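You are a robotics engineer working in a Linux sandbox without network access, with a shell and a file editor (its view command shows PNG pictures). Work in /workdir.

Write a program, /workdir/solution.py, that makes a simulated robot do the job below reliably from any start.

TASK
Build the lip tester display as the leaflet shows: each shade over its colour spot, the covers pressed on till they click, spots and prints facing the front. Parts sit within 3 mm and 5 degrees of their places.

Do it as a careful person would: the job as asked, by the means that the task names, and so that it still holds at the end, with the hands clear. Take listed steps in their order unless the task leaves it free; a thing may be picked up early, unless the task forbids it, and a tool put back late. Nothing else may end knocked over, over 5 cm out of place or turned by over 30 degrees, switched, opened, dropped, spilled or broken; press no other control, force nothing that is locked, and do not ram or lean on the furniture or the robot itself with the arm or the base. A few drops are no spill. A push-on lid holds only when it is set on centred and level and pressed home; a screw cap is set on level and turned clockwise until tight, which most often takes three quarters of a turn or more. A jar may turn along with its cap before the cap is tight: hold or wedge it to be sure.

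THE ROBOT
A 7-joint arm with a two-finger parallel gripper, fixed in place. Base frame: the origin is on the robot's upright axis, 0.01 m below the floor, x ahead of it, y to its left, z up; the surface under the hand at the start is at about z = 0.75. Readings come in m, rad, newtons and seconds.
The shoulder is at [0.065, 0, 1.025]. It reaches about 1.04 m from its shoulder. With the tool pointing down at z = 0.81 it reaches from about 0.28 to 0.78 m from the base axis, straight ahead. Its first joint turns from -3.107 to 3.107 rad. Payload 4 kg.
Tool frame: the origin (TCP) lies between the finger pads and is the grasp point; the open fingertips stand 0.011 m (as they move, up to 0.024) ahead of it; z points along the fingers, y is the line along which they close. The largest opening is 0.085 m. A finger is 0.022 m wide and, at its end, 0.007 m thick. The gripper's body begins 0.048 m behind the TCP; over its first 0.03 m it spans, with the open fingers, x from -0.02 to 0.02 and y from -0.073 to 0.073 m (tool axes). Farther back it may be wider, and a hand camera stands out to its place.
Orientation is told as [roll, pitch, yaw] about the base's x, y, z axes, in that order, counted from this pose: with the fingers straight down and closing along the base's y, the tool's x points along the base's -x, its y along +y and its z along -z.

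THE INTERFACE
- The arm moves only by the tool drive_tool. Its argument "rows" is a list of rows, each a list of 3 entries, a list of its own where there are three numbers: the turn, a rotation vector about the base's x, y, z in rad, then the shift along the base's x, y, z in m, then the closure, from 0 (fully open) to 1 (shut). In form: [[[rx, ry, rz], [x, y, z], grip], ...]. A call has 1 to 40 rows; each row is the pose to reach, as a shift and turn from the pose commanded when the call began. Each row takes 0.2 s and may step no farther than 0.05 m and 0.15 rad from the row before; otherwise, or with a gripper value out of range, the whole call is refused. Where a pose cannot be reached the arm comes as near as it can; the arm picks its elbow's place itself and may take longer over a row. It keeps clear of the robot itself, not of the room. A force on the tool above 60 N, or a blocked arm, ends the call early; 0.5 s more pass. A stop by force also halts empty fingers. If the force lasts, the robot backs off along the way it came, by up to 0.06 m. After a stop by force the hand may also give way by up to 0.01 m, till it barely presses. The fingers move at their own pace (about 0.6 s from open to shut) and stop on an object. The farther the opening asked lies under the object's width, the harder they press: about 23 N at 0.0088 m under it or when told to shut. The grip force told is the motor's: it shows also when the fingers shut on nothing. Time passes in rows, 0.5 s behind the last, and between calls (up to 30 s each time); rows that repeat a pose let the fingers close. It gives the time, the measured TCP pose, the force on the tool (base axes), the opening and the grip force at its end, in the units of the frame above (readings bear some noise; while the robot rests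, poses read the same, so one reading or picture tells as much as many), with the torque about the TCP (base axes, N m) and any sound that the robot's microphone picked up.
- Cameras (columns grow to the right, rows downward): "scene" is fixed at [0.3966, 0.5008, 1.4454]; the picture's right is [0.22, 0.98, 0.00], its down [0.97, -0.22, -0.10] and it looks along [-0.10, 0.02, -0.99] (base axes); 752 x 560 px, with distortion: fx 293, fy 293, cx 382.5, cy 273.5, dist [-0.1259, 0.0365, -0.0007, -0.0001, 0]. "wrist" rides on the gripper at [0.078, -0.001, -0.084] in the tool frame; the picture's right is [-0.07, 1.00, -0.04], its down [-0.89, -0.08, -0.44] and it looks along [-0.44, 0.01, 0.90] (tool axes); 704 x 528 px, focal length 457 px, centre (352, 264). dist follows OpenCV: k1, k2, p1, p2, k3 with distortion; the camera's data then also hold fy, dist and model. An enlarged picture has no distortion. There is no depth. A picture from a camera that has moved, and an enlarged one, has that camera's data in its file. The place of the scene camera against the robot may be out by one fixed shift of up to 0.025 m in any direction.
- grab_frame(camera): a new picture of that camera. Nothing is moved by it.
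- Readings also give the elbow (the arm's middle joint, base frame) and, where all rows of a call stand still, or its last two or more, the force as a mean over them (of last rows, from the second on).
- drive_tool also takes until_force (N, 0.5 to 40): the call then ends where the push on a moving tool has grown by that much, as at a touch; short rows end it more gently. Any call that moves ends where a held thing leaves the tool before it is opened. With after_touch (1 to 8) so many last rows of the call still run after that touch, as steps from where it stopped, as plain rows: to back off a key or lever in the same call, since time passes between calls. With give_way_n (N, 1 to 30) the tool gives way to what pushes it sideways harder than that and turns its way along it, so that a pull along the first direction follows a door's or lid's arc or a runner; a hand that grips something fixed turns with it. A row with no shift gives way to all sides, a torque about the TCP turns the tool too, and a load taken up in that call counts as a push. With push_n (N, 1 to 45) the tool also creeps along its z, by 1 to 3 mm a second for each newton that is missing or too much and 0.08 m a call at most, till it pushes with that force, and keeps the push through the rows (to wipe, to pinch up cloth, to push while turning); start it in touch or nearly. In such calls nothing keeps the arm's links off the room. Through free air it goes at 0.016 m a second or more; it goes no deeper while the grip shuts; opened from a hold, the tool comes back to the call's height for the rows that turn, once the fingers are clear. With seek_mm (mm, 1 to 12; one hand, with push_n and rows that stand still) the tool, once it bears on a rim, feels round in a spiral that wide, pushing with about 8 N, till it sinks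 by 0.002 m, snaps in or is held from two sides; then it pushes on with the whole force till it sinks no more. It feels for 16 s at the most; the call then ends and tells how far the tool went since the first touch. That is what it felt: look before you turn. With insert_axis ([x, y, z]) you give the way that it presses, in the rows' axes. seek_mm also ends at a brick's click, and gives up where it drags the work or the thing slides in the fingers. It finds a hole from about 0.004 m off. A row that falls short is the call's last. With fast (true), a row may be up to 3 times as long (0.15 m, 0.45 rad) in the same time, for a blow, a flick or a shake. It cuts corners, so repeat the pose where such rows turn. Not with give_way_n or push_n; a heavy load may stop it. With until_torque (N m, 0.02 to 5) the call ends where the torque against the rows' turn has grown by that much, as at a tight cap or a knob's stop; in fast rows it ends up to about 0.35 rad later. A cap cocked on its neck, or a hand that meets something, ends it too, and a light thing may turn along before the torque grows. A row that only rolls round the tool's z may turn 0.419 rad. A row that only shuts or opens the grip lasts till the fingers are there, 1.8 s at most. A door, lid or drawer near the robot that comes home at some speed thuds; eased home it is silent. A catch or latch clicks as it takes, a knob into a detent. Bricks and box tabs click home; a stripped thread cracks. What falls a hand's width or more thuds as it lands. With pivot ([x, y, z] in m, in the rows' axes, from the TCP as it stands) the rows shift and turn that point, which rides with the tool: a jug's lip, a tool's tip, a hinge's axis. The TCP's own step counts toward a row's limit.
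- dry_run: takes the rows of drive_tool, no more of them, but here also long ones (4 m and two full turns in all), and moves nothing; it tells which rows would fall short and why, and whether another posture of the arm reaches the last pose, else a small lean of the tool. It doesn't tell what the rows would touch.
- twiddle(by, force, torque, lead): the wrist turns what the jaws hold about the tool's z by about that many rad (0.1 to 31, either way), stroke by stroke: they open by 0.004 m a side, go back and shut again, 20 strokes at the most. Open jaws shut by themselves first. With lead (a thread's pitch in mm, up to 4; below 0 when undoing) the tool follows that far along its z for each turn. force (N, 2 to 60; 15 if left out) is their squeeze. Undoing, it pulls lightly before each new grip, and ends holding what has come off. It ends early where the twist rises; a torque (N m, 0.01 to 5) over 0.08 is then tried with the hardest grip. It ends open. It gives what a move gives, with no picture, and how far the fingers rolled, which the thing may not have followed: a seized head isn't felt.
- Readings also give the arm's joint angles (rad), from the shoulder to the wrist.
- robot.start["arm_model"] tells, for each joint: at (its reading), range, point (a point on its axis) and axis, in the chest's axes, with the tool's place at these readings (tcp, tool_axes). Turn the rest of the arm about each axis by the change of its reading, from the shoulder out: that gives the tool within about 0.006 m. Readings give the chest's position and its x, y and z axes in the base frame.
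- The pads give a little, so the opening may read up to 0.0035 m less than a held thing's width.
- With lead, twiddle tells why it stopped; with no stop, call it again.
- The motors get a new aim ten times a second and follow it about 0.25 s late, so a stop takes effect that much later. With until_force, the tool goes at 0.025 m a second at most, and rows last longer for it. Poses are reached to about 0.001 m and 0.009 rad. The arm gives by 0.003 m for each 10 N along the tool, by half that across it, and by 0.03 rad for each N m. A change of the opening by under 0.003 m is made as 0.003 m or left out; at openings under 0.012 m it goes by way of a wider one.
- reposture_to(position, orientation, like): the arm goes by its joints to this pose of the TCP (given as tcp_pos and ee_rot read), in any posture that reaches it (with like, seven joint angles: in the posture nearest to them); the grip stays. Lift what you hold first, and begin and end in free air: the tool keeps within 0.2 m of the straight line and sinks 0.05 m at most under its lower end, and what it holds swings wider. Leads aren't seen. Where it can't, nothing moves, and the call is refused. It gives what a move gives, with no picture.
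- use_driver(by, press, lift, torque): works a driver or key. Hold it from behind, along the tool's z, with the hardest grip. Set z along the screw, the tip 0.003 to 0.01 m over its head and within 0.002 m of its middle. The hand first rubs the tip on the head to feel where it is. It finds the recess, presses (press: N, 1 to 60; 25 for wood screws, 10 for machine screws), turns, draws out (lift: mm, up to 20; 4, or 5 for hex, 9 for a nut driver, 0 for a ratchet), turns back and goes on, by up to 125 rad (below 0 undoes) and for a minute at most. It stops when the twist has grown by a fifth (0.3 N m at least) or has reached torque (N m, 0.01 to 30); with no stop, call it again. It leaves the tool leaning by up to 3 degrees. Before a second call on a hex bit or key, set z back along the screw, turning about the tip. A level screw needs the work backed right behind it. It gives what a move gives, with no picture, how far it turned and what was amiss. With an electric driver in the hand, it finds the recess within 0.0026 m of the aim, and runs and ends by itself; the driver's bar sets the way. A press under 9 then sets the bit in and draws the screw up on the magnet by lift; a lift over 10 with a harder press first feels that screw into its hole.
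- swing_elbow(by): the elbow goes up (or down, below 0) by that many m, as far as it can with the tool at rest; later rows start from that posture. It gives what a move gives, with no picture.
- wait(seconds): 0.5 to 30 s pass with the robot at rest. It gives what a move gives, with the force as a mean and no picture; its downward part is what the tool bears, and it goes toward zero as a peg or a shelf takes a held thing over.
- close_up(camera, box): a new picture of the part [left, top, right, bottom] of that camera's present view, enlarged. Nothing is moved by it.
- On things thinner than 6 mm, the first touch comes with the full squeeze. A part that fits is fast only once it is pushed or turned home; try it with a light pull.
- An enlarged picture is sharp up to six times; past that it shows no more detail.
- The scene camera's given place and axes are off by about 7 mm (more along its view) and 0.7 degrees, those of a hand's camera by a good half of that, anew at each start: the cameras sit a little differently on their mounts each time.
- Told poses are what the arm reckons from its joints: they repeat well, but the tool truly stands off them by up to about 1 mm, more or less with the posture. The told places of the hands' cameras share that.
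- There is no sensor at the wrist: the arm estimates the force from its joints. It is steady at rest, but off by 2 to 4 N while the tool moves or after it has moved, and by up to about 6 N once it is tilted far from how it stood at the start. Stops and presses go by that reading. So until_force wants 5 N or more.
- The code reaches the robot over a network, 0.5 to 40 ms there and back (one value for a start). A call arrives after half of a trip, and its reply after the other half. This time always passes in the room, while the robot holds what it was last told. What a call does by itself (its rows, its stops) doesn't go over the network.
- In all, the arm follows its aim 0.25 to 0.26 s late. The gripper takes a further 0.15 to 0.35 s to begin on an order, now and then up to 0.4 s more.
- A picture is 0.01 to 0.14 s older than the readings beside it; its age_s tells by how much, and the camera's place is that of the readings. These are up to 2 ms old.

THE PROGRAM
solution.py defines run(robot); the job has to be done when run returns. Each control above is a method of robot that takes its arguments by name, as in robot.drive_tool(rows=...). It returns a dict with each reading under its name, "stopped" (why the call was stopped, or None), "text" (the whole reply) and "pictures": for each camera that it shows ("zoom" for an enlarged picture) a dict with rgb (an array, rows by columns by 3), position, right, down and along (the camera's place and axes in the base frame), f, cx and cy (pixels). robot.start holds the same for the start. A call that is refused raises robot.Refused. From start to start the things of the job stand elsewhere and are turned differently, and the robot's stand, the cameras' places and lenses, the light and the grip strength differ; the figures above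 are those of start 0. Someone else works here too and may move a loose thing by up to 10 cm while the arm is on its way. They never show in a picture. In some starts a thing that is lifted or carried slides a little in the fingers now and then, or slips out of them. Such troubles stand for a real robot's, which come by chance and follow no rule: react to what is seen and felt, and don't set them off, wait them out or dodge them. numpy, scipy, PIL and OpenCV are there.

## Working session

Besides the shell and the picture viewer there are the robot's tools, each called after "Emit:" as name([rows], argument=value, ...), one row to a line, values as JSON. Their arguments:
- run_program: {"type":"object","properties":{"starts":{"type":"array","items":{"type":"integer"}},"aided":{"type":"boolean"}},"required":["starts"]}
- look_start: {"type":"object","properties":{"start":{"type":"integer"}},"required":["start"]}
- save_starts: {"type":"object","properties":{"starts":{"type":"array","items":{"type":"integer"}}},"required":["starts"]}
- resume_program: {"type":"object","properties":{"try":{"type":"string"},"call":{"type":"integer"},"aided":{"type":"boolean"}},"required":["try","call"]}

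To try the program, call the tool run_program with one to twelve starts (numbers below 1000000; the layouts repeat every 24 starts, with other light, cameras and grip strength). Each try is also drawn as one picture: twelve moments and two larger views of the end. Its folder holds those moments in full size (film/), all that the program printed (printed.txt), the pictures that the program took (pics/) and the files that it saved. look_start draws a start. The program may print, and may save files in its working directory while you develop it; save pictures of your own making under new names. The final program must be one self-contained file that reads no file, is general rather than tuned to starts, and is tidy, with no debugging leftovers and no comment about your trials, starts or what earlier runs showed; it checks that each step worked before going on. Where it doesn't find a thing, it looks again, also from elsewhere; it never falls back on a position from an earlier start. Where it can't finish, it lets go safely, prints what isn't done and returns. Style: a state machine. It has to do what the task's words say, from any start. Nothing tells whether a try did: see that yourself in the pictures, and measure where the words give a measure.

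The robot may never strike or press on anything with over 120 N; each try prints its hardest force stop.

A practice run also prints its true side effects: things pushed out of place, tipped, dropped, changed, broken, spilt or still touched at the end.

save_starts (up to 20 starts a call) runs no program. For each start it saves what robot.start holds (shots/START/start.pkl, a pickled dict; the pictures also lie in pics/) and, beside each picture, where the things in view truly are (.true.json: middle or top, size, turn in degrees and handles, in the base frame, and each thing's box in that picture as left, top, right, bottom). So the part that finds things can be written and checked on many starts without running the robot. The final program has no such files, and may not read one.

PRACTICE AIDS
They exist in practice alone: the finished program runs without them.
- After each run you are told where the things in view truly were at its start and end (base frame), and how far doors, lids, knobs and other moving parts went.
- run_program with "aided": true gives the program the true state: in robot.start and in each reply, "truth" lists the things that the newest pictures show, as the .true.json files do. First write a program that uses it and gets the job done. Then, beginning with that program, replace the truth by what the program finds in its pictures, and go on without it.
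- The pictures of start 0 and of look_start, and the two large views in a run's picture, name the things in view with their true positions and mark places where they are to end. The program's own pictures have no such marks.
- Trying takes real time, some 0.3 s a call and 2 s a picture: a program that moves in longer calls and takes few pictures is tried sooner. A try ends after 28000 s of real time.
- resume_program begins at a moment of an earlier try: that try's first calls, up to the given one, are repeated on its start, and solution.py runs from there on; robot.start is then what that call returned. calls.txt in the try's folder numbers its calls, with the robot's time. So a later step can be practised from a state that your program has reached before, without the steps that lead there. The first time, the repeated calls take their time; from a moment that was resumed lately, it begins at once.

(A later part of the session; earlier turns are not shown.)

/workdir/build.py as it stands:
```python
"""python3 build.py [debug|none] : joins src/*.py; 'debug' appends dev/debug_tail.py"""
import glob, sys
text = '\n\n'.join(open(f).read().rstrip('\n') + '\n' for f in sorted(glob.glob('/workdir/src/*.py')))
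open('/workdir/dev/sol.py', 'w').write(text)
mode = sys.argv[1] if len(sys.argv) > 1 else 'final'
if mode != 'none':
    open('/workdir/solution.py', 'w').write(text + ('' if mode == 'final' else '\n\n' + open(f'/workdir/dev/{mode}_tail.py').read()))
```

```bash
cd /workdir && cp -r src /tmp/src_040 && python3 build.py && wc solution.py && cat dev/sum.py && cat dev/pics.py && cat dev/st.py && cat dev/sw.py
```

```text
  2302  13842 114849 solution.py
"""python3 dev/sum.py runs/017* : one short token per transfer, full lines for anything odd"""
import sys,re
import numpy as np
def vec(s): return np.array(re.search(r'\[([^\]]*)\]',s).group(1).replace(',',' ').split(),float)
for d in sys.argv[1:]:
    out=[d.split('/')[-1]]; 
    for l in open(d+'/log.txt'):
        l=l.rstrip(); b=l[10:].strip(); n=l[:4].strip()
        if b.startswith('calib'): out.append(b[:22]+b[b.index(' clutter'):])
        elif b.startswith('CHOOSE'):
            nm=b[7:re.search(r' \(| None',b).start()]; c=float(re.search(r'cost (\S+)',b).group(1)); t=re.search(r'tilt (\S+)',b).group(1)
            out.append('|'+{'side panel':'P','lipstick bar':'W','gloss bar':'B','lipstick':'L','lip gloss':'G','cover':'C','wand cup':'U','price strip':'S','header card':'H'}[nm]+(f'{c}/{t}' if c>1.2 else ''))
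        elif b.startswith('refit') and b.split()[1] in('approach','pick','align','check'):
            m=float(re.search(r' (\d\.\d\d) d',b).group(1)); dd=np.linalg.norm(vec(b))
            if m<.68 or dd>3: out.append(f'{b.split()[1][:2]}@{n}:{m}/{dd:.0f}')
        elif b.startswith('in hand') and 'err' in b[:24]:
            e=vec(b); t=int(re.search(r'tilt (\d+)',b).group(1))
            if np.abs(e).max()>2.5 or t>2: out.append(f'slid@{n}{e.tolist()}t{t}')
        elif b.startswith('down') or b.startswith('seek'):
            z=vec(b)[2]
            if z>2.8 or z<-2 or b[0]=='s': out.append(f'{b[:4]}{z:.0f}')
        elif b.startswith('shades'):
            x,y=map(float,b.split()[1:])
            if y<1.6*x: out.append(b)
        elif b.startswith('TROUBLE') or b.startswith('NOTE'): out.append('{@'+n+' '+re.sub(r'\s+',' ',b.split(' ',1)[1].split(' -> ')[0])[:110]+'}')
        elif b.startswith('!!') and 'snap' not in b and 'sank' not in b and 'swing_elbow' not in b: out.append(f'!!@{n} {b[3:110]}')
        elif b.startswith('real'): out.append(l[:10]+b)
        elif 'Error' in l: out.append(l)
    print(' '.join(out))
"""python3 dev/pics.py run:call[,call..] run:call.. [cols= scale=] -> /tmp/p.png ; picture at or before each call"""
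import sys,glob,cv2,json
from mont import mont
def picture_files(run):
    d=glob.glob(f'/workdir/runs/{run}')[0]
    calls=[int(l.split()[0]) for l in open(d+'/calls.txt') if l.split()[0].isdigit() and l.split()[-1] in('grab_frame','close_up')]
    files=sorted([f for f in glob.glob(d+'/pics/*.png') if '/000_' not in f],key=lambda f:int(f.split('/')[-1].split('_')[0]))
    return dict(zip(calls,files))
def picture(run,n):
    P=picture_files(run); f=P[max(c for c in P if c<=n)]
    p=json.load(open(f[:-3]+'json')); p['rgb']=cv2.imread(f)[:,:,::-1].copy(); return p
if __name__=='__main__':
    opt=dict(a.split('=') for a in sys.argv[1:] if '=' in a); ims=[];L=[]
    for a in sys.argv[1:]:
        if '=' in a: continue
        run,cs=a.split(':')
        for c in cs.split(','): ims.append(picture(run,int(c))['rgb']); L.append(run[-2:]+':'+c)
    mont(ims,'/tmp/p.png',int(opt.get('cols',3)),float(opt.get('scale',.55)),L)
"""load a saved state of a run as an offline Job"""
import sys,glob,pickle,time
from sol import *
import sol
np.set_printoptions(precision=3,suppress=True,linewidth=200)
KINDS={k.name:k for k in vars(sol).values() if isinstance(k,Kind)}
def load(run,call):
    S=pickle.load(open(glob.glob(f'/workdir/runs/{run}')[0]+'/states.pkl','rb'))
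    return job_from(S[max(c for c in S if c<=call)])
def job_from(s):
    P=[Part(KINDS[n],f,s['scale']) for n,f,c,h in s['parts']]
    for p,(n,f,c,h) in zip(P,s['parts']): p.colour=c; p.known=True; p.holder=None if h is None else P[h]
    sc=Scene(P[0]); sc.parts=P; sc.floor=s['floor']; sc.clutter=[Solid(*c) for c in s['clutter']]; sc.vacant=s['vacant']
    j=Job.__new__(Job); j.scene=sc; j.steps=leaflet(sc.base); j.tries=Counter(); j.homes={P[i]:f for i,f in s['homes'].items()}; j.parking=False
    for seat,i in zip(j.seats,s['seats']): seat.part=None if i is None else P[i]
    j.tool=s['tool']
    return j
def draw(sc,path='/tmp/p.png',extra=(),s=900):
    im=np.full((s,s,3),255,np.uint8); c=sc.base.centre[:2]
    px=lambda p:np.round(((p[:,:2]-c)[:,::-1])*s/0.9+s/2).astype(int)
    for so,col in [(x,(0,0,0)) for x in sc.solids()]+[(x,(0,0,255)) for x in sc.clutter]+[(x,(255,0,0)) for x in extra]:
        p=so.surface(0.008 if so.radius<.2 else .03); cv2.polylines(im,[cv2.convexHull(px(p))],True,col,1)
    cv2.circle(im,tuple(px(SHOULDER[None])[0]),6,(0,150,0),-1); cv2.line(im,tuple(px(SHOULDER[None])[0]),(s//2,s//2),(0,200,0),1); cv2.imwrite(path,im)
def views_of(run,calls,state_call=10**6,gap=OPEN):
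    from pics import picture_files,picture
    import json
    d=glob.glob(f'/workdir/runs/{run}')[0]; S=pickle.load(open(d+'/states.pkl','rb')); mount=S[min(S)]['mount']
    k=min(S); P=picture_files(run); last=max(c for c in P if c<=k)
    cam=inverse(S[k]['tool'])@View(picture(run,last),mount).told; out=[]
    for c in sorted(P):
        if c in calls:
            v=View(picture(run,c),mount); v.blockers=[s.moved(v.told@inverse(cam)) for s in finger_solids(gap)]; v.call=c; out.append(v)
    return out
def first(run):
    S=pickle.load(open(glob.glob(f'/workdir/runs/{run}')[0]+'/states.pkl','rb')); return job_from(S[min(S)])
def over(v,parts,solids=(),size=110):
    im=v.rgb.copy(); c=v.project(parts[0].centre); r=max(size/2,np.ptp(v.project(parts[0].skin()),axis=0).max()*.7); k=160/r
    im=cv2.warpAffine(im,np.array([[k,0,160-k*c[0]],[0,k,160-k*c[1]]]),(320,320))
    for p in parts:
        for _,pts,_ in visible_edges(p,[v],solids):
            for q in (v.project(apply(p.frame,pts*p.scale))-c)*k+160: cv2.circle(im,tuple(int(x) for x in q),1,(0,255,0),-1)
    return im
"""swatches: spot colour (top) over the colour of the tube seated there"""
from st import *
import os
rows=[]
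for d in sys.argv[1:]:
    if not os.path.exists(d+'/states.pkl'): continue
    S=pickle.load(open(d+'/states.pkl','rb')); s=max(S.values(),key=lambda s:sum(x is not None for x in s['seats'])); j=job_from(s)
    im=np.full((70,560,3),255,np.uint8); cv2.putText(im,d.split('/')[-1].replace('start',''),(2,35),0,.5,(0,0,0)); k=0
    for seat in j.seats:
        if seat.spot is not None:
            x=110+k*52+(k//4)*20; k+=1
            if seat.part and seat.part.colour is not None: im[2:32,x:x+48]=seat.below.part.colour[seat.spot][::-1]; im[32:62,x:x+48]=seat.part.colour[::-1]
    rows.append(im)
if len(rows)%2: rows.append(rows[0]*0+255)
cv2.imwrite('/tmp/p.png',np.vstack([np.hstack(rows[i:i+2]) for i in range(0,len(rows),2)]))
```

Emit:
run_program(starts=[121,125,126,130,131,136])

```text
start 121: the program ran to its end; ended at 903 s after 537 calls; force stops 0; side effects: none; picture: runs/040_start121/film.png
truly, at the start (base frame, m): display base middle [0.465, 0.456, 0.756], turned -151.0 degrees; stepped side panel middle [0.37, 0.717, 0.796], turned -148.0 degrees; stepped side panel middle [0.335, 0.695, 0.796], turned -148.0 degrees; lipstick bar middle [0.233, 0.605, 0.753], turned 138.0 degrees; gloss bar middle [0.196, 0.526, 0.753], turned 127.0 degrees; header card middle [0.404, 0.738, 0.856], turned 122.0 degrees; price strip middle [0.301, 0.674, 0.769], turned -58.0 degrees; matt lipstick middle [0.398, 0.261, 0.779], turned 104.0 degrees; matt lipstick middle [0.718, 0.3, 0.779], turned 4.0 degrees; matt lipstick middle [0.507, 0.134, 0.779], turned -166.0 degrees; matt lipstick middle [0.643, 0.388, 0.779], turned 64.0 degrees; sealed lip gloss middle [0.66, 0.213, 0.793], turned -116.0 degrees; sealed lip gloss middle [0.636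, 0.251, 0.793], turned 167.0 degrees; sealed lip gloss middle [0.684, 0.175, 0.793], turned 35.0 degrees; sealed lip gloss middle [0.611, 0.289, 0.793], turned 109.0 degrees; wand cup middle [0.46, 0.125, 0.777], turned -81.0 degrees
truly, at the end (base frame, m): display base middle [0.465, 0.456, 0.756], turned -151.0 degrees; stepped side panel middle [0.381, 0.397, 0.799], turned -151.0 degrees; stepped side panel middle [0.559, 0.498, 0.799], turned -151.0 degrees; lipstick bar middle [0.457, 0.471, 0.8], turned -151.0 degrees; gloss bar middle [0.482, 0.428, 0.844], turned -151.0 degrees; header card middle [0.5, 0.394, 0.86], turned -151.0 degrees; price strip middle [0.471, 0.535, 0.772], turned -151.0 degrees; matt lipstick middle [0.513, 0.503, 0.832], turned 167.0 degrees; matt lipstick middle [0.476, 0.482, 0.832], turned -53.0 degrees; matt lipstick middle [0.439, 0.461, 0.832], turned 149.0 degrees; matt lipstick middle [0.401, 0.44, 0.832], turned -3.0 degrees; sealed lip gloss middle [0.539, 0.459, 0.883], turned -101.0 degrees; sealed lip gloss middle [0.501, 0.439, 0.883], turned 179.0 degrees; sealed lip gloss middle [0.464, 0.418, 0.883], turned 62.0 degrees; sealed lip gloss middle [0.426, 0.397, 0.883], turned 121.0 degrees; wand cup middle [0.377, 0.475, 0.786], turned 27.0 degrees
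The display is built.

start 125: the program ran to its end; ended at 856 s after 517 calls; force stops 0; side effects: none; picture: runs/040_start125/film.png
truly, at the start (base frame, m): display base middle [0.334, 0.566, 0.749], turned -134.0 degrees; stepped side panel middle [0.217, 0.789, 0.785], turned -133.0 degrees; stepped side panel middle [0.191, 0.762, 0.785], turned -133.0 degrees; lipstick bar middle [0.129, 0.651, 0.746], turned 158.0 degrees; gloss bar middle [0.043, 0.583, 0.746], turned 155.0 degrees; header card middle [0.242, 0.815, 0.839], turned 137.0 degrees; price strip middle [0.167, 0.736, 0.761], turned -43.0 degrees; matt lipstick middle [0.437, 0.336, 0.77], turned 112.0 degrees; matt lipstick middle [0.381, 0.31, 0.77], turned 148.0 degrees; matt lipstick middle [0.399, 0.258, 0.77], turned 136.0 degrees; matt lipstick middle [0.569, 0.541, 0.77], turned -102.0 degrees; sealed lip gloss middle [0.584, 0.436, 0.782], turned 44.0 degrees; sealed lip gloss middle [0.53, 0.497, 0.782], turned 69.0 degrees; sealed lip gloss middle [0.557, 0.467, 0.782], turned 87.0 degrees; sealed lip gloss middle [0.503, 0.527, 0.782], turned -42.0 degrees; wand cup middle [0.271, 0.369, 0.768], turned 28.0 degrees
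truly, at the end (base frame, m): display base middle [0.334, 0.566, 0.749], turned -134.0 degrees; stepped side panel middle [0.278, 0.494, 0.788], turned -134.0 degrees; stepped side panel middle [0.405, 0.626, 0.788], turned -134.0 degrees; lipstick bar middle [0.324, 0.577, 0.789], turned -134.0 degrees; gloss bar middle [0.356, 0.546, 0.827], turned -134.0 degrees; header card middle [0.38, 0.521, 0.842], turned -134.0 degrees; price strip middle [0.318, 0.635, 0.764], turned -134.0 degrees; matt lipstick middle [0.364, 0.618, 0.817], turned -165.0 degrees; matt lipstick middle [0.337, 0.591, 0.817], turned 74.0 degrees; matt lipstick middle [0.31, 0.564, 0.817], turned 83.0 degrees; matt lipstick middle [0.284, 0.536, 0.817], turned -167.0 degrees; sealed lip gloss middle [0.396, 0.588, 0.863], turned 104.0 degrees; sealed lip gloss middle [0.369, 0.56, 0.863], turned 40.0 degrees; sealed lip gloss middle [0.342, 0.532, 0.863], turned 103.0 degrees; sealed lip gloss middle [0.316, 0.504, 0.863], turned -25.0 degrees; wand cup middle [0.255, 0.56, 0.776], turned 92.0 degrees
The display is built.

start 126: the program ran to its end; ended at 984 s after 580 calls; force stops 0; side effects: none; picture: runs/040_start126/film.png
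truly, at the start (base frame, m): display base middle [0.496, 0.337, 0.761], turned -179.0 degrees; stepped side panel middle [0.613, 0.604, 0.799], turned -144.0 degrees; stepped side panel middle [0.581, 0.58, 0.799], turned 36.0 degrees; lipstick bar middle [0.337, 0.609, 0.758], turned 98.0 degrees; gloss bar middle [0.445, 0.578, 0.758], turned -63.0 degrees; header card middle [0.643, 0.626, 0.855], turned 126.0 degrees; price strip middle [0.551, 0.558, 0.774], turned -54.0 degrees; matt lipstick middle [0.474, 0.142, 0.783], turned 170.0 degrees; matt lipstick middle [0.7, 0.267, 0.783], turned 147.0 degrees; matt lipstick middle [0.712, 0.216, 0.783], turned -178.0 degrees; matt lipstick middle [0.523, -0.012, 0.783], turned -7.0 degrees; sealed lip gloss middle [0.715, 0.088, 0.796], turned -1.0 degrees; sealed lip gloss middle [0.726, 0.047, 0.796], turned -142.0 degrees; sealed lip gloss middle [0.704, 0.129, 0.796], turned -135.0 degrees; sealed lip gloss middle [0.737, 0.006, 0.796], turned 30.0 degrees; wand cup middle [0.567, 0.195, 0.781], turned -4.0 degrees
truly, at the end (base frame, m): display base middle [0.496, 0.337, 0.761], turned -179.0 degrees; stepped side panel middle [0.592, 0.329, 0.802], turned -179.0 degrees; stepped side panel middle [0.401, 0.327, 0.802], turned -179.0 degrees; lipstick bar middle [0.496, 0.353, 0.803], turned -179.0 degrees; gloss bar middle [0.497, 0.307, 0.843], turned -179.0 degrees; header card middle [0.497, 0.27, 0.858], turned -179.0 degrees; price strip middle [0.535, 0.399, 0.777], turned -179.0 degrees; matt lipstick middle [0.557, 0.354, 0.833], turned -122.0 degrees; matt lipstick middle [0.517, 0.354, 0.833], turned 100.0 degrees; matt lipstick middle [0.477, 0.353, 0.833], turned 105.0 degrees; matt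 lipstick middle [0.436, 0.353, 0.833], turned 111.0 degrees; sealed lip gloss middle [0.558, 0.308, 0.88], turned 60.0 degrees; sealed lip gloss middle [0.518, 0.307, 0.88], turned -82.0 degrees; sealed lip gloss middle [0.477, 0.306, 0.88], turned -120.0 degrees; sealed lip gloss middle [0.437, 0.306, 0.88], turned 76.0 degrees; wand cup middle [0.433, 0.393, 0.789], turned 70.0 degrees
The display is built.

start 130: the program ran to its end; ended at 872 s after 538 calls; force stops 0; side effects: none; picture: runs/040_start130/film.png
truly, at the start (base frame, m): display base middle [0.38, 0.425, 0.754], turned 49.0 degrees; stepped side panel middle [0.287, 0.685, 0.793], turned -134.0 degrees; stepped side panel middle [0.258, 0.655, 0.793], turned -134.0 degrees; lipstick bar middle [0.162, 0.566, 0.75], turned 145.0 degrees; gloss bar middle [0.099, 0.491, 0.75], turned 131.0 degrees; header card middle [0.315, 0.714, 0.854], turned 136.0 degrees; price strip middle [0.23, 0.626, 0.767], turned -44.0 degrees; matt lipstick middle [0.648, 0.417, 0.777], turned 64.0 degrees; matt lipstick middle [0.395, 0.247, 0.777], turned -154.0 degrees; matt lipstick middle [0.703, 0.378, 0.777], turned 97.0 degrees; matt lipstick middle [0.445, 0.597, 0.777], turned 13.0 degrees; sealed lip gloss middle [0.611, 0.33, 0.79], turned -117.0 degrees; sealed lip gloss middle [0.646, 0.303, 0.79], turned -166.0 degrees; sealed lip gloss middle [0.682, 0.275, 0.79], turned -96.0 degrees; sealed lip gloss middle [0.575, 0.358, 0.79], turned 18.0 degrees; wand cup middle [0.61, 0.45, 0.775], turned -152.0 degrees
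truly, at the end (base frame, m): display base middle [0.38, 0.425, 0.754], turned 49.0 degrees; stepped side panel middle [0.305, 0.355, 0.797], turned 49.0 degrees; stepped side panel middle [0.44, 0.509, 0.797], turned 49.0 degrees; lipstick bar middle [0.393, 0.415, 0.798], turned 49.0 degrees; gloss bar middle [0.355, 0.447, 0.841], turned 49.0 degrees; header card middle [0.327, 0.473, 0.857], turned 49.0 degrees; price strip middle [0.401, 0.35, 0.77], turned 49.0 degrees; matt lipstick middle [0.351, 0.366, 0.829], turned 175.0 degrees; matt lipstick middle [0.379, 0.4, 0.829], turned -88.0 degrees; matt lipstick middle [0.408, 0.432, 0.829], turned 176.0 degrees; matt lipstick middle [0.436, 0.464, 0.829], turned 61.0 degrees; sealed lip gloss middle [0.313, 0.399, 0.88], turned -84.0 degrees; sealed lip gloss middle [0.342, 0.431, 0.88], turned -117.0 degrees; sealed lip gloss middle [0.369, 0.464, 0.88], turned -48.0 degrees; sealed lip gloss middle [0.398, 0.496, 0.88], turned 22.0 degrees; wand cup middle [0.469, 0.437, 0.783], turned 3.0 degrees
pick: the cover is not between the fingers
The display is built.

start 131: the program ran to its end; ended at 1095 s after 588 calls; force stops 0; side effects: none; picture: runs/040_start131/film.png
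truly, at the start (base frame, m): display base middle [0.326, 0.475, 0.754], turned -36.0 degrees; stepped side panel middle [0.171, 0.692, 0.794], turned -131.0 degrees; stepped side panel middle [0.143, 0.661, 0.794], turned -131.0 degrees; lipstick bar middle [0.016, 0.55, 0.751], turned 136.0 degrees; gloss bar middle [0.204, 0.312, 0.751], turned 149.0 degrees; header card middle [0.197, 0.722, 0.854], turned 139.0 degrees; price strip middle [0.117, 0.631, 0.767], turned -41.0 degrees; matt lipstick middle [0.438, 0.188, 0.777], turned -106.0 degrees; matt lipstick middle [0.143, 0.462, 0.777], turned 102.0 degrees; matt lipstick middle [0.366, 0.249, 0.777], turned 167.0 degrees; matt lipstick middle [0.398, 0.21, 0.777], turned 153.0 degrees; sealed lip gloss middle [0.532, 0.357, 0.791], turned -74.0 degrees; sealed lip gloss middle [0.497, 0.387, 0.791], turned 174.0 degrees; sealed lip gloss middle [0.6, 0.298, 0.791], turned -123.0 degrees; sealed lip gloss middle [0.566, 0.328, 0.791], turned 30.0 degrees; wand cup middle [0.314, 0.309, 0.775], turned 167.0 degrees
truly, at the end (base frame, m): display base middle [0.327, 0.473, 0.754], turned -35.0 degrees; stepped side panel middle [0.417, 0.424, 0.797], turned -35.0 degrees; stepped side panel middle [0.249, 0.541, 0.797], turned -35.0 degrees; lipstick bar middle [0.318, 0.461, 0.798], turned -35.0 degrees; gloss bar middle [0.347, 0.501, 0.841], turned -35.0 degrees; header card middle [0.367, 0.532, 0.857], turned -35.0 degrees; price strip middle [0.254, 0.444, 0.77], turned -35.0 degrees; matt lipstick middle [0.264, 0.499, 0.83], turned -82.0 degrees; matt lipstick middle [0.3, 0.473, 0.83], turned 110.0 degrees; matt lipstick middle [0.335, 0.449, 0.83], turned -107.0 degrees; matt lipstick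 middle [0.371, 0.425, 0.83], turned -152.0 degrees; sealed lip gloss middle [0.294, 0.538, 0.881], turned -51.0 degrees; sealed lip gloss middle [0.329, 0.513, 0.881], turned -132.0 degrees; sealed lip gloss middle [0.365, 0.489, 0.881], turned -39.0 degrees; sealed lip gloss middle [0.399, 0.463, 0.881], turned 9.0 degrees; wand cup middle [0.348, 0.386, 0.784], turned 145.0 degrees
insert: the side panel does not go into its place
insert: the side panel does not go into its place
insert: the header card does not go into its place
insert: the header card does not go into its place
The display is built.

start 136: the program ran to its end; ended at 964 s after 551 calls; force stops 0; side effects: none; picture: runs/040_start136/film.png
truly, at the start (base frame, m): display base middle [0.247, 0.454, 0.759], turned 36.0 degrees; stepped side panel middle [0.182, 0.746, 0.794], turned -138.0 degrees; stepped side panel middle [0.154, 0.722, 0.794], turned -138.0 degrees; lipstick bar middle [-0.022, 0.489, 0.757], turned -45.0 degrees; gloss bar middle [0.029, 0.651, 0.757], turned -37.0 degrees; header card middle [0.208, 0.769, 0.847], turned 132.0 degrees; price strip middle [0.129, 0.699, 0.771], turned -48.0 degrees; matt lipstick middle [0.59, 0.338, 0.78], turned 46.0 degrees; matt lipstick middle [0.613, 0.41, 0.78], turned -85.0 degrees; matt lipstick middle [0.407, 0.579, 0.78], turned -19.0 degrees; matt lipstick middle [0.295, 0.236, 0.78], turned -119.0 degrees; sealed lip gloss middle [0.515, 0.291, 0.791], turned -22.0 degrees; sealed lip gloss middle [0.445, 0.387, 0.791], turned 73.0 degrees; sealed lip gloss middle [0.492, 0.323, 0.791], turned 160.0 degrees; sealed lip gloss middle [0.469, 0.355, 0.791], turned -48.0 degrees; wand cup middle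 [0.22, 0.236, 0.778], turned -46.0 degrees
truly, at the end (base frame, m): display base middle [0.247, 0.454, 0.759], turned 36.0 degrees; stepped side panel middle [0.17, 0.41, 0.797], turned 36.0 degrees; stepped side panel middle [0.313, 0.515, 0.797], turned 36.0 degrees; lipstick bar middle [0.256, 0.444, 0.798], turned 36.0 degrees; gloss bar middle [0.23, 0.479, 0.835], turned 36.0 degrees; header card middle [0.211, 0.505, 0.85], turned 36.0 degrees; price strip middle [0.251, 0.386, 0.774], turned 36.0 degrees; matt lipstick middle [0.21, 0.411, 0.826], turned 111.0 degrees; matt lipstick middle [0.24, 0.432, 0.826], turned -92.0 degrees; matt lipstick middle [0.272, 0.455, 0.826], turned 18.0 degrees; matt lipstick middle [0.301, 0.478, 0.826], turned -49.0 degrees; sealed lip gloss middle [0.185, 0.446, 0.87], turned 17.0 degrees; sealed lip gloss middle [0.215, 0.468, 0.87], turned 96.0 degrees; sealed lip gloss middle [0.245, 0.49, 0.87], turned -129.0 degrees; sealed lip gloss middle [0.275, 0.512, 0.87], turned -67.0 degrees; wand cup middle [0.324, 0.448, 0.785], turned -159.0 degrees
pick: the header card slipped out of the fingers
insert: the header card does not go into its place
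insert: the header card does not go into its place
The display is built.
```

```bash
cd /workdir && ls runs/040_start131 runs/040_start131/film && python3 -c "
import cv2;print(cv2.imread('runs/040_start131/film.png').shape)"; ls runs/040_start131/pics | tail -6; cat dev/mont.py
```

```text
runs/040_start131:
calls.txt
film
film.png
pics
printed.txt
solution.py

runs/040_start131/film:
00_0s.png
01_29s.png
02_100s.png
03_129s.png
04_182s.png
05_237s.png
06_353s.png
07_449s.png
08_616s.png
09_761s.png
10_1000s.png
11_1095s.png
(1000, 1280, 3)
633_wrist.json
633_wrist.png
635_zoom.json
635_zoom.png
637_zoom.json
637_zoom.png
import cv2,numpy as np
def mont(ims,path,cols=3,scale=1.,labels=None,rgb=True):
    h=max(i.shape[0] for i in ims); w=max(i.shape[1] for i in ims); out=[]
    for k,i in enumerate(ims):
        if i.ndim==2: i=np.dstack([i]*3)
        c=np.zeros((h,w,3),np.uint8); c[:i.shape[0],:i.shape[1]]=i[:,:,::-1] if rgb else i
        c=cv2.resize(c,None,fx=scale,fy=scale,interpolation=cv2.INTER_AREA) if scale!=1 else c
        if labels is not None: cv2.putText(c,str(labels[k]),(4,16),0,.55,(0,0,0),3); cv2.putText(c,str(labels[k]),(4,16),0,.55,(0,255,255),1)
        out.append(c)
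    while len(out)%cols: out.append(np.zeros_like(out[0]))
    cv2.imwrite(path,np.vstack([np.hstack(out[i:i+cols]) for i in range(0,len(out),cols)]))
```

View /workdir/runs/040_start131/film.png

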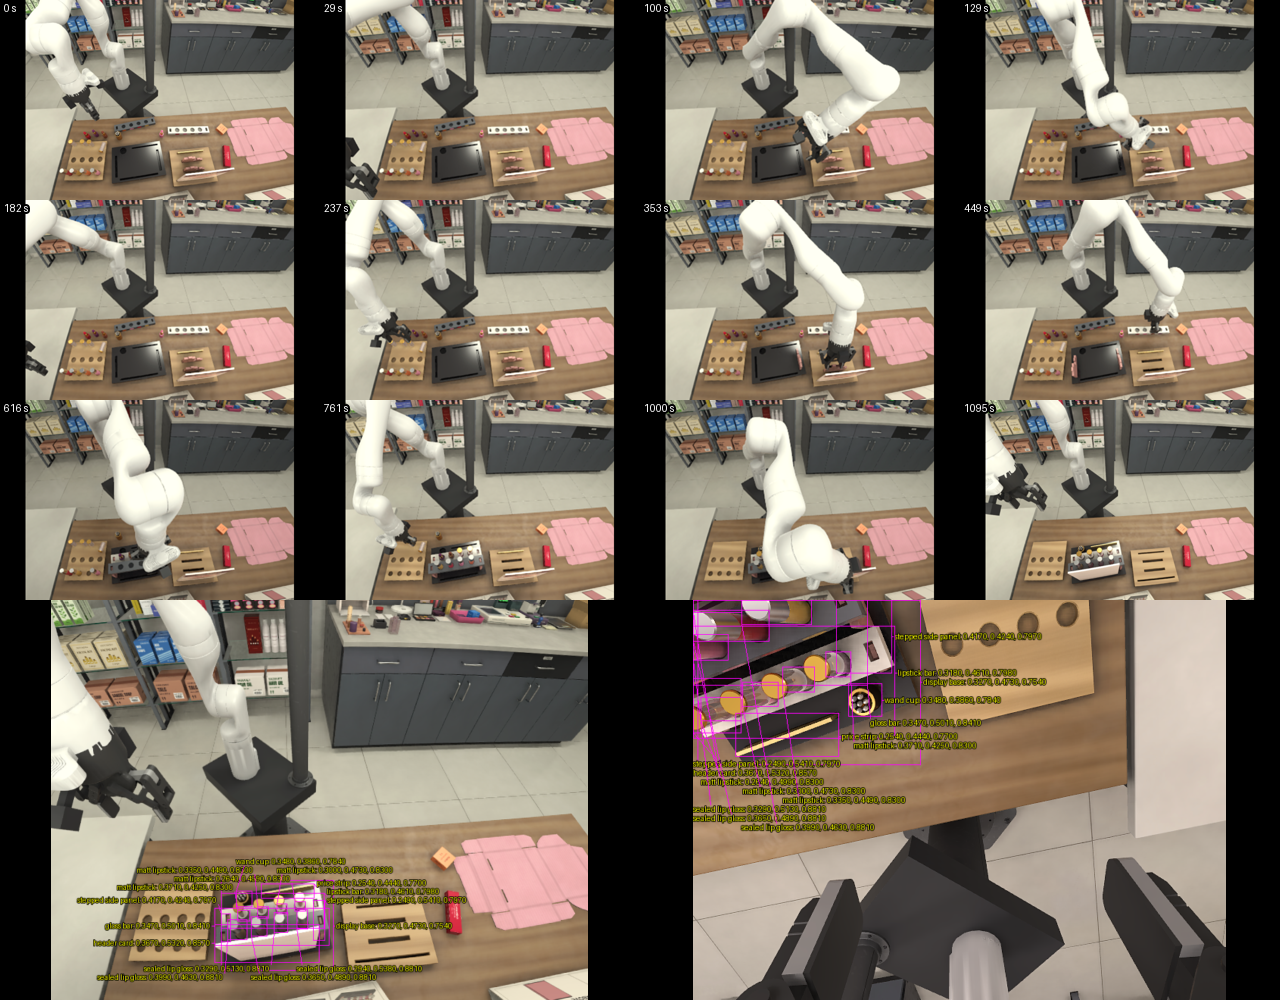

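```bash
cd /workdir/dev && export OMP_NUM_THREADS=1 && python3 pics.py 040_start121:9999 040_start125:9999 040_start126:9999 040_start130:9999 040_start131:9999 040_start136:9999 cols=3 scale=0.7; grep -n "" ../runs/040_start131/calls.txt | sed -n 150,160p
```

```text
150:150 246.6 s close_up
151:151 248.0 s drive_tool
152:152 248.1 s close_up
153:153 249.9 s drive_tool
154:154 249.9 s close_up
155:155 256.8 s drive_tool
156:156 256.8 s grab_frame
157:157 257.5 s drive_tool
158:158 260.2 s drive_tool
159:159 260.2 s grab_frame
160:160 261.6 s drive_tool
```

View /tmp/p.png

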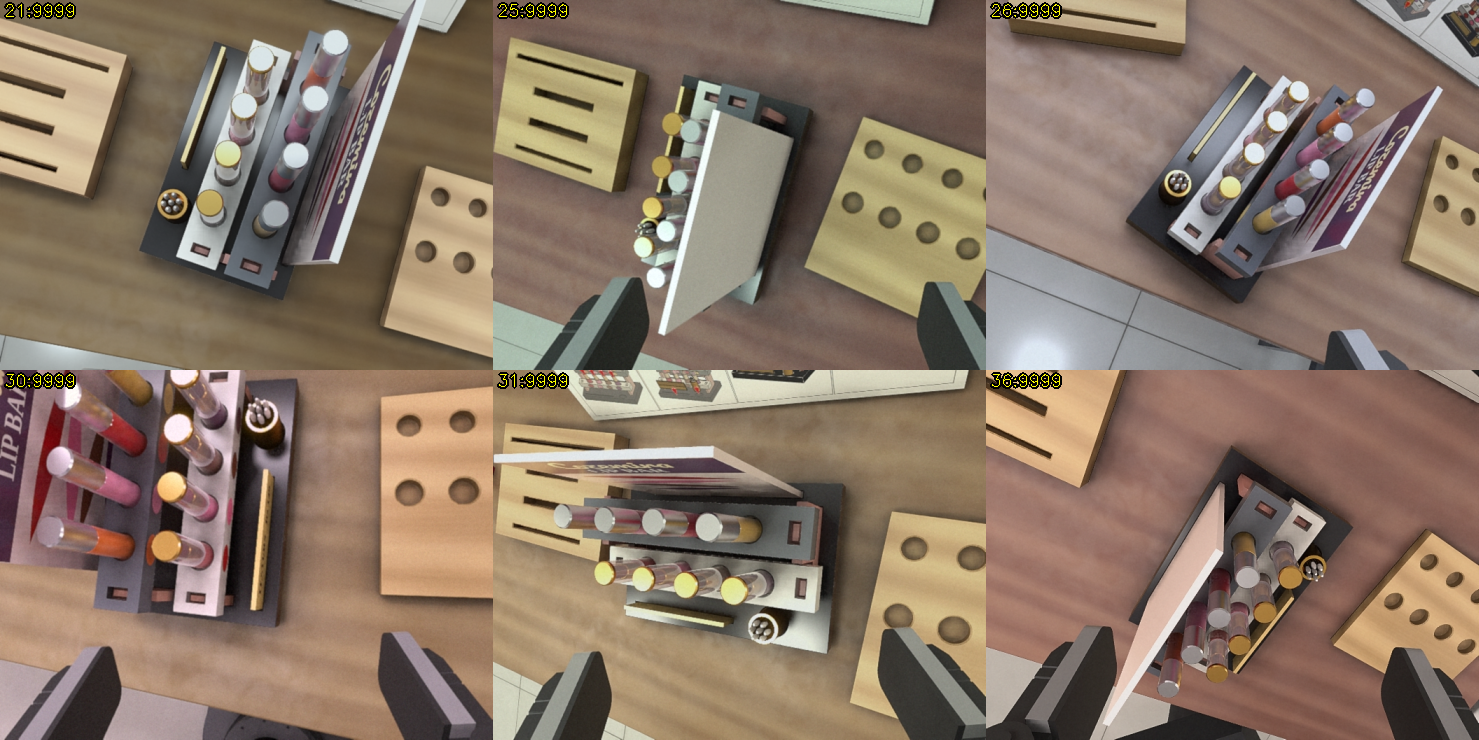

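```bash
cd /workdir && awk '$1>=484 && $1<=540' runs/039_start109/log.txt | cut -c1-200 | head -70
```

```text
 485  824   refit check cover  1 0.89 d [-0.5  2.1 -0. ] -
 485  824 CHOOSE cover (0, 0, 28)  cost 0.5 width 21 tilt 0 [ 0.   0.  48.6] lean 0
 487  829   refit approach cover  1 0.82 d [ 0.1  0.4 -0. ] -
 490  833   refit pick cover  1 0.90 d [-0.1  0.3  0.1] -
 492  836    !! drive_tool stopped in row 7: the held thing left the tool; the commanded pose is now the measured one None  [0.337, 0.768, 0.614, 1.464, -0.478, 1.066, 0.403]
 492  836 NOTE forget cover [594.7  -2.9 834.3] 0.93
 492  836 TROUBLE pick the cover slipped out of the fingers -> recover tcp [594.8  -3.  859.7] gap 0.0
 496  842    !! swing_elbow None None SHORT [1.059, 0.506, 0.476, 1.646, 0.51, 1.011, -0.841]
 499  845   look_over 3 []
 499  845   refit follow display base  3 0.78 d [ 0.8 -0.2 -0.1] err[ 1.9 -0.3 -0.7] yaw -1.3 tilt 0
 499  845   refit follow display base  3 0.33 d [-2.7  4.6  0. ] err[ 19.4 -22.4  -0.8] yaw -3.9 tilt 0
 499  845   refit follow display base  3 0.81 d [ 0.6 -0.1 -0.1] err[ 1.8 -0.2 -0.9] yaw -1.2 tilt 0
 499  845   refit follow display base  3 0.35 d [-4.4  0.6  0. ] err[  8.8 -35.5  -0.8] yaw -6.6 tilt 0
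 499  845   refit follow tester tray  3 0.83 d [-0.   0.4 -0. ] -
 499  845   refit follow tester tray  3 0.83 d [-0.   0.4  0.2] -
 499  845   refit follow tester tray  3 0.40 d [0.5 1.6 0.1] -
 499  845   refit follow tester tray  3 0.43 d [ 1.6 -1.6 -0. ] -
 499  845   refit review wand cup  3 0.87 d [-0.7  0.4 -0. ] err[-0.9  0.4 -1.5] yaw - tilt 0
 499  845   refit review lipstick  3 0.67 d [-0.4  1.2  0. ] err[ 0.5 -0.6 -0.8] yaw - tilt 0
 499  845   refit review lipstick  3 0.59 d [-1.1  2.1  0.1] err[ 0.  -0.8 -0.8] yaw - tilt 0
 499  845   refit review cover  3 0.71 d [-0.  -0.4 -0.1] -
 499  845   refit review cover lying 3 0.65 d [-2.2 -1.2 -1.2] -
 499  845   refit review lipstick  3 0.38 d [-1.6  1.3  0. ] err[-0.2 -0.6 -0.8] yaw - tilt 0
 503  853   refit inspect lipstick  2 0.88 d [-1.3  1.8  0.4] err[ 0.1 -0.1 -0.5] yaw - tilt 0
 507  858   refit inspect cover  2 0.39 d [ 1.5  4.1 -0.1] -
 511  863   refit inspect cover  2 0.12 d [ 1.8  0.9 -0. ] -
 517  880   refit inspect cover lying 3 0.23 d [0.9 1.3 5.5] -
 523  886   refit inspect cover lying 3 0.23 d [  2.    1.1 -14.2] -
 529  894   refit inspect cover lying 3 0.21 d [-4.1  2.5 -1.4] -
 539  907    !! swing_elbow None None SHORT [0.23, -0.108, 0.948, 1.868, 0.211, 0.897, -0.216]
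```

```bash
cd /workdir && awk '$1>=150 && $1<=230' runs/039_start113/log.txt | cut -c1-220 | head -60
```

```text
 150  254   refit read_shade lip gloss  1 0.91 d [-0.2  0.2  0. ] err[ 0.5  0.  -0.6] yaw - tilt 0
 150  254   study lip gloss [526.7 403.8 777.4] [139.0, 84.0, 85.0] err[ 0.7 -0.2 -0.6] yaw - tilt 0
 152  257   refit read_shade lip gloss  1 0.94 d [-0.  -0.4  0. ] err[ 0.1 -0.2 -0.7] yaw - tilt 0
 152  257   study lip gloss [501.2 434.2 777.3] [109.0, 29.0, 28.0] err[ 0.2  0.2 -0.7] yaw - tilt 0
 152  257   study lipstick [214.6 411.7 766.3] [100.0, 34.0, 28.0] err[-0.4 -0.3  0.3] yaw - tilt 0
 152  257   study lipstick [305.4 354.2 766.2] [147.5, 78.0, 93.0] err[0.4 0.2 0.2] yaw - tilt 0
 152  257   study lipstick [565.4 468.6 766.2] [80.5, 53.0, 35.5] err[0.4 0.6 0.2] yaw - tilt 0
 152  257   study lipstick [306.3 299.6 766.1] [69.0, 35.5, 51.5] err[0.3 0.6 0.1] yaw - tilt 0
 152  257 CHOOSE side panel (-95, 10, 8)  cost 1.1 width 44 tilt 24 [ 4.9 20.2 81.1] lean 0
 154  264   refit approach side panel  1 0.76 d [0.1 0.1 0. ] err[ 0.2  0.4 -0.7] yaw -0.0 tilt 0
 160  272   refit pick panel rack  1 0.93 d [0.2 0.1 0.1] -
 160  272   picked gap 44.3 q [ 1.7  1.   0.2  0.9  0.2  1.1 -1.2] F [-0.2, -0.1, -1.5]
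 161  273    !! drive_tool None thud  [1.667, 0.932, 0.223, 0.693, 0.194, 1.332, -1.124]
 163  277 NOTE DROP 4 gap 0.0
 163  277 NOTE forget side panel [148.4 727.9 937.8] 0.00
 163  277 TROUBLE carry the side panel slipped out of the fingers -> recover tcp [153.  707.4 977.8] gap 0.0
 169  285   look_over 3 []
 169  285   refit follow display base  3 0.87 d [ 0.4 -0.1 -0.1] err[ 1.  -0.4 -0.5] yaw 0.0 tilt 0
 169  285   refit follow display base  3 0.87 d [ 0.4 -0.1 -0.1] err[ 1.  -0.4 -0.5] yaw 0.0 tilt 0
 169  285   refit follow display base  3 0.41 d [-0.6  0.7 -0. ] err[ 8.9  9.5 -0.5] yaw 0.1 tilt 0
 169  285   refit follow display base  3 0.50 d [ 0.6 -2.1 -0. ] err[ -7.9 -11.3  -0.4] yaw 0.0 tilt 0
 169  285   refit follow panel rack  3 0.91 d [ 0.4  0.  -0. ] -
 169  285   refit follow panel rack  3 0.91 d [ 0.3 -0.   0.1] -
 169  285   refit follow panel rack  3 0.67 d [-0.4  1.3  0.1] -
 169  285   refit follow panel rack  3 0.57 d [-1.8 -1.2 -0. ] -
 169  285   refit review price strip  3 0.85 d [0.4 0.2 0.1] err[1.3 0.  0.3] yaw 0.1 tilt 0
 169  285   refit review side panel  3 0.68 d [-0.4  0.  -0. ] err[-0.1  0.3 -0.8] yaw 0.1 tilt 0
 169  285   refit review header card  3 0.94 d [-0.2  0.   0.1] err[ 0.4 -0.3  0.6] yaw -0.0 tilt 0
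 169  285   refit review gloss bar  3 0.86 d [ 0.1 -0.3 -0.1] err[ 0.3 -0.4 -0.2] yaw 0.5 tilt 0
 169  285   refit review lipstick bar  3 0.72 d [-0.1 -0.  -0. ] err[ 0.2  0.7 -0.1] yaw -0.5 tilt 0
 169  285   refit review cover lying 3 0.79 d [ 0.5 -1.7  2.9] -
 175  315   refit inspect side panel lying 3 0.48 d [-1.3  2.1 -4. ] err[224.3  84.5 -34.3] yaw 130.4 tilt 0
 181  321   refit inspect side panel lying 3 0.37 d [-3.8 -1.5 11.9] err[244.1  66.9  10.7] yaw 3.1 tilt 0
 191  335    !! swing_elbow None None SHORT [0.143, -0.105, 0.974, 1.892, 0.012, 0.84, 0.122]
 204  349   refit follow display base  11 0.90 d [-0.7  0.1  0.1] err[ 0.3 -0.2 -0.4] yaw 0.0 tilt 0
 204  349   refit follow display base  11 0.89 d [-0.7  0.1  0.1] err[ 0.3 -0.2 -0.3] yaw 0.0 tilt 0
 204  349   refit follow display base  11 0.60 d [-0.6 -1.9  0.1] err[ -8.6 -11.3  -0.4] yaw 0.1 tilt 0
 204  349   refit follow display base  11 0.57 d [-0.6  2.3  0.1] err[ 9.3 10.9 -0.4] yaw 0.1 tilt 0
 204  349   refit follow panel rack  11 0.92 d [-0.2 -0.1  0. ] -
 204  349   refit follow panel rack  11 0.92 d [-0.4  0.   0. ] -
 204  349   refit follow panel rack  11 0.67 d [-1.1  1.1 -0. ] -
 204  349   refit follow panel rack  11 0.63 d [-0.7  0.7 -0. ] -
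 204  349   refit follow tester tray  11 0.87 d [-0.5 -0.2  0.1] -
 204  349   refit follow tester tray  11 0.87 d [-0.5 -0.2  0.3] -
 204  349   refit follow tester tray  11 0.50 d [-2.1 -0.5  0.1] -
 204  349   refit follow tester tray  11 0.42 d [1.  0.1 0.1] -
 204  349   refit review price strip  11 0.88 d [0.5 0.6 0.1] err[1.3 0.3 0.4] yaw 0.2 tilt 0
 204  349   refit review side panel  11 0.73 d [-0.2 -0.1  0. ] err[-0.1  0.  -0.7] yaw -0.0 tilt 0
 204  349   refit review header card  11 0.90 d [ 0.3 -0.4  0. ] err[ 0.6 -0.7  0.6] yaw -0.1 tilt 0
 204  349   refit review gloss bar  11 0.82 d [ 0.1 -0.5  0. ] err[ 0.3 -0.7 -0.2] yaw 0.5 tilt 0
 204  349   refit review lipstick bar  11 0.78 d [-0.1 -0.3  0. ] err[ 0.1  0.4 -0.1] yaw -0.5 tilt 0
 204  349   refit review lip gloss  11 0.63 d [ 0.2 -0.1  0. ] err[-0.3  0.3 -0.7] yaw - tilt 0
 204  349   refit review lip gloss  11 0.68 d [-0.2  0.1  0.1] err[-0.3 -0.  -0.4] yaw - tilt 0
 204  349   refit review lip gloss  11 0.72 d [ 0.3 -0.   0. ] err[ 0.5 -0.4 -0.5] yaw - tilt 0
 204  349   refit review lip gloss  11 0.68 d [0.3 0.4 0. ] err[-0.   0.3 -0.6] yaw - tilt 0
 204  349   refit review wand cup  11 0.69 d [-0.1 -0.2 -0. ] err[ 0.1 -0.2 -0.6] yaw - tilt 0
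 204  349   refit review lipstick  11 0.79 d [-0.  -0.2  0. ] err[-0.4 -0.5  0.3] yaw - tilt 0
 204  349   refit review lipstick  11 0.76 d [-0.4  0.2  0. ] err[0.  0.3 0.2] yaw - tilt 0
 204  349   refit review lipstick  11 0.70 d [-0.3 -0.2  0. ] err[0.1 0.4 0.3] yaw - tilt 0
 204  349   refit review lipstick  11 0.68 d [-0.2 -0.2  0. ] err[0.1 0.3 0.1] yaw - tilt 0
```

```bash
cd /workdir/dev && export OMP_NUM_THREADS=1 && python3 pics.py 039_start109:490,495,497,499 039_start113:165,169 cols=3 scale=0.7
```

```text
(no output)
```

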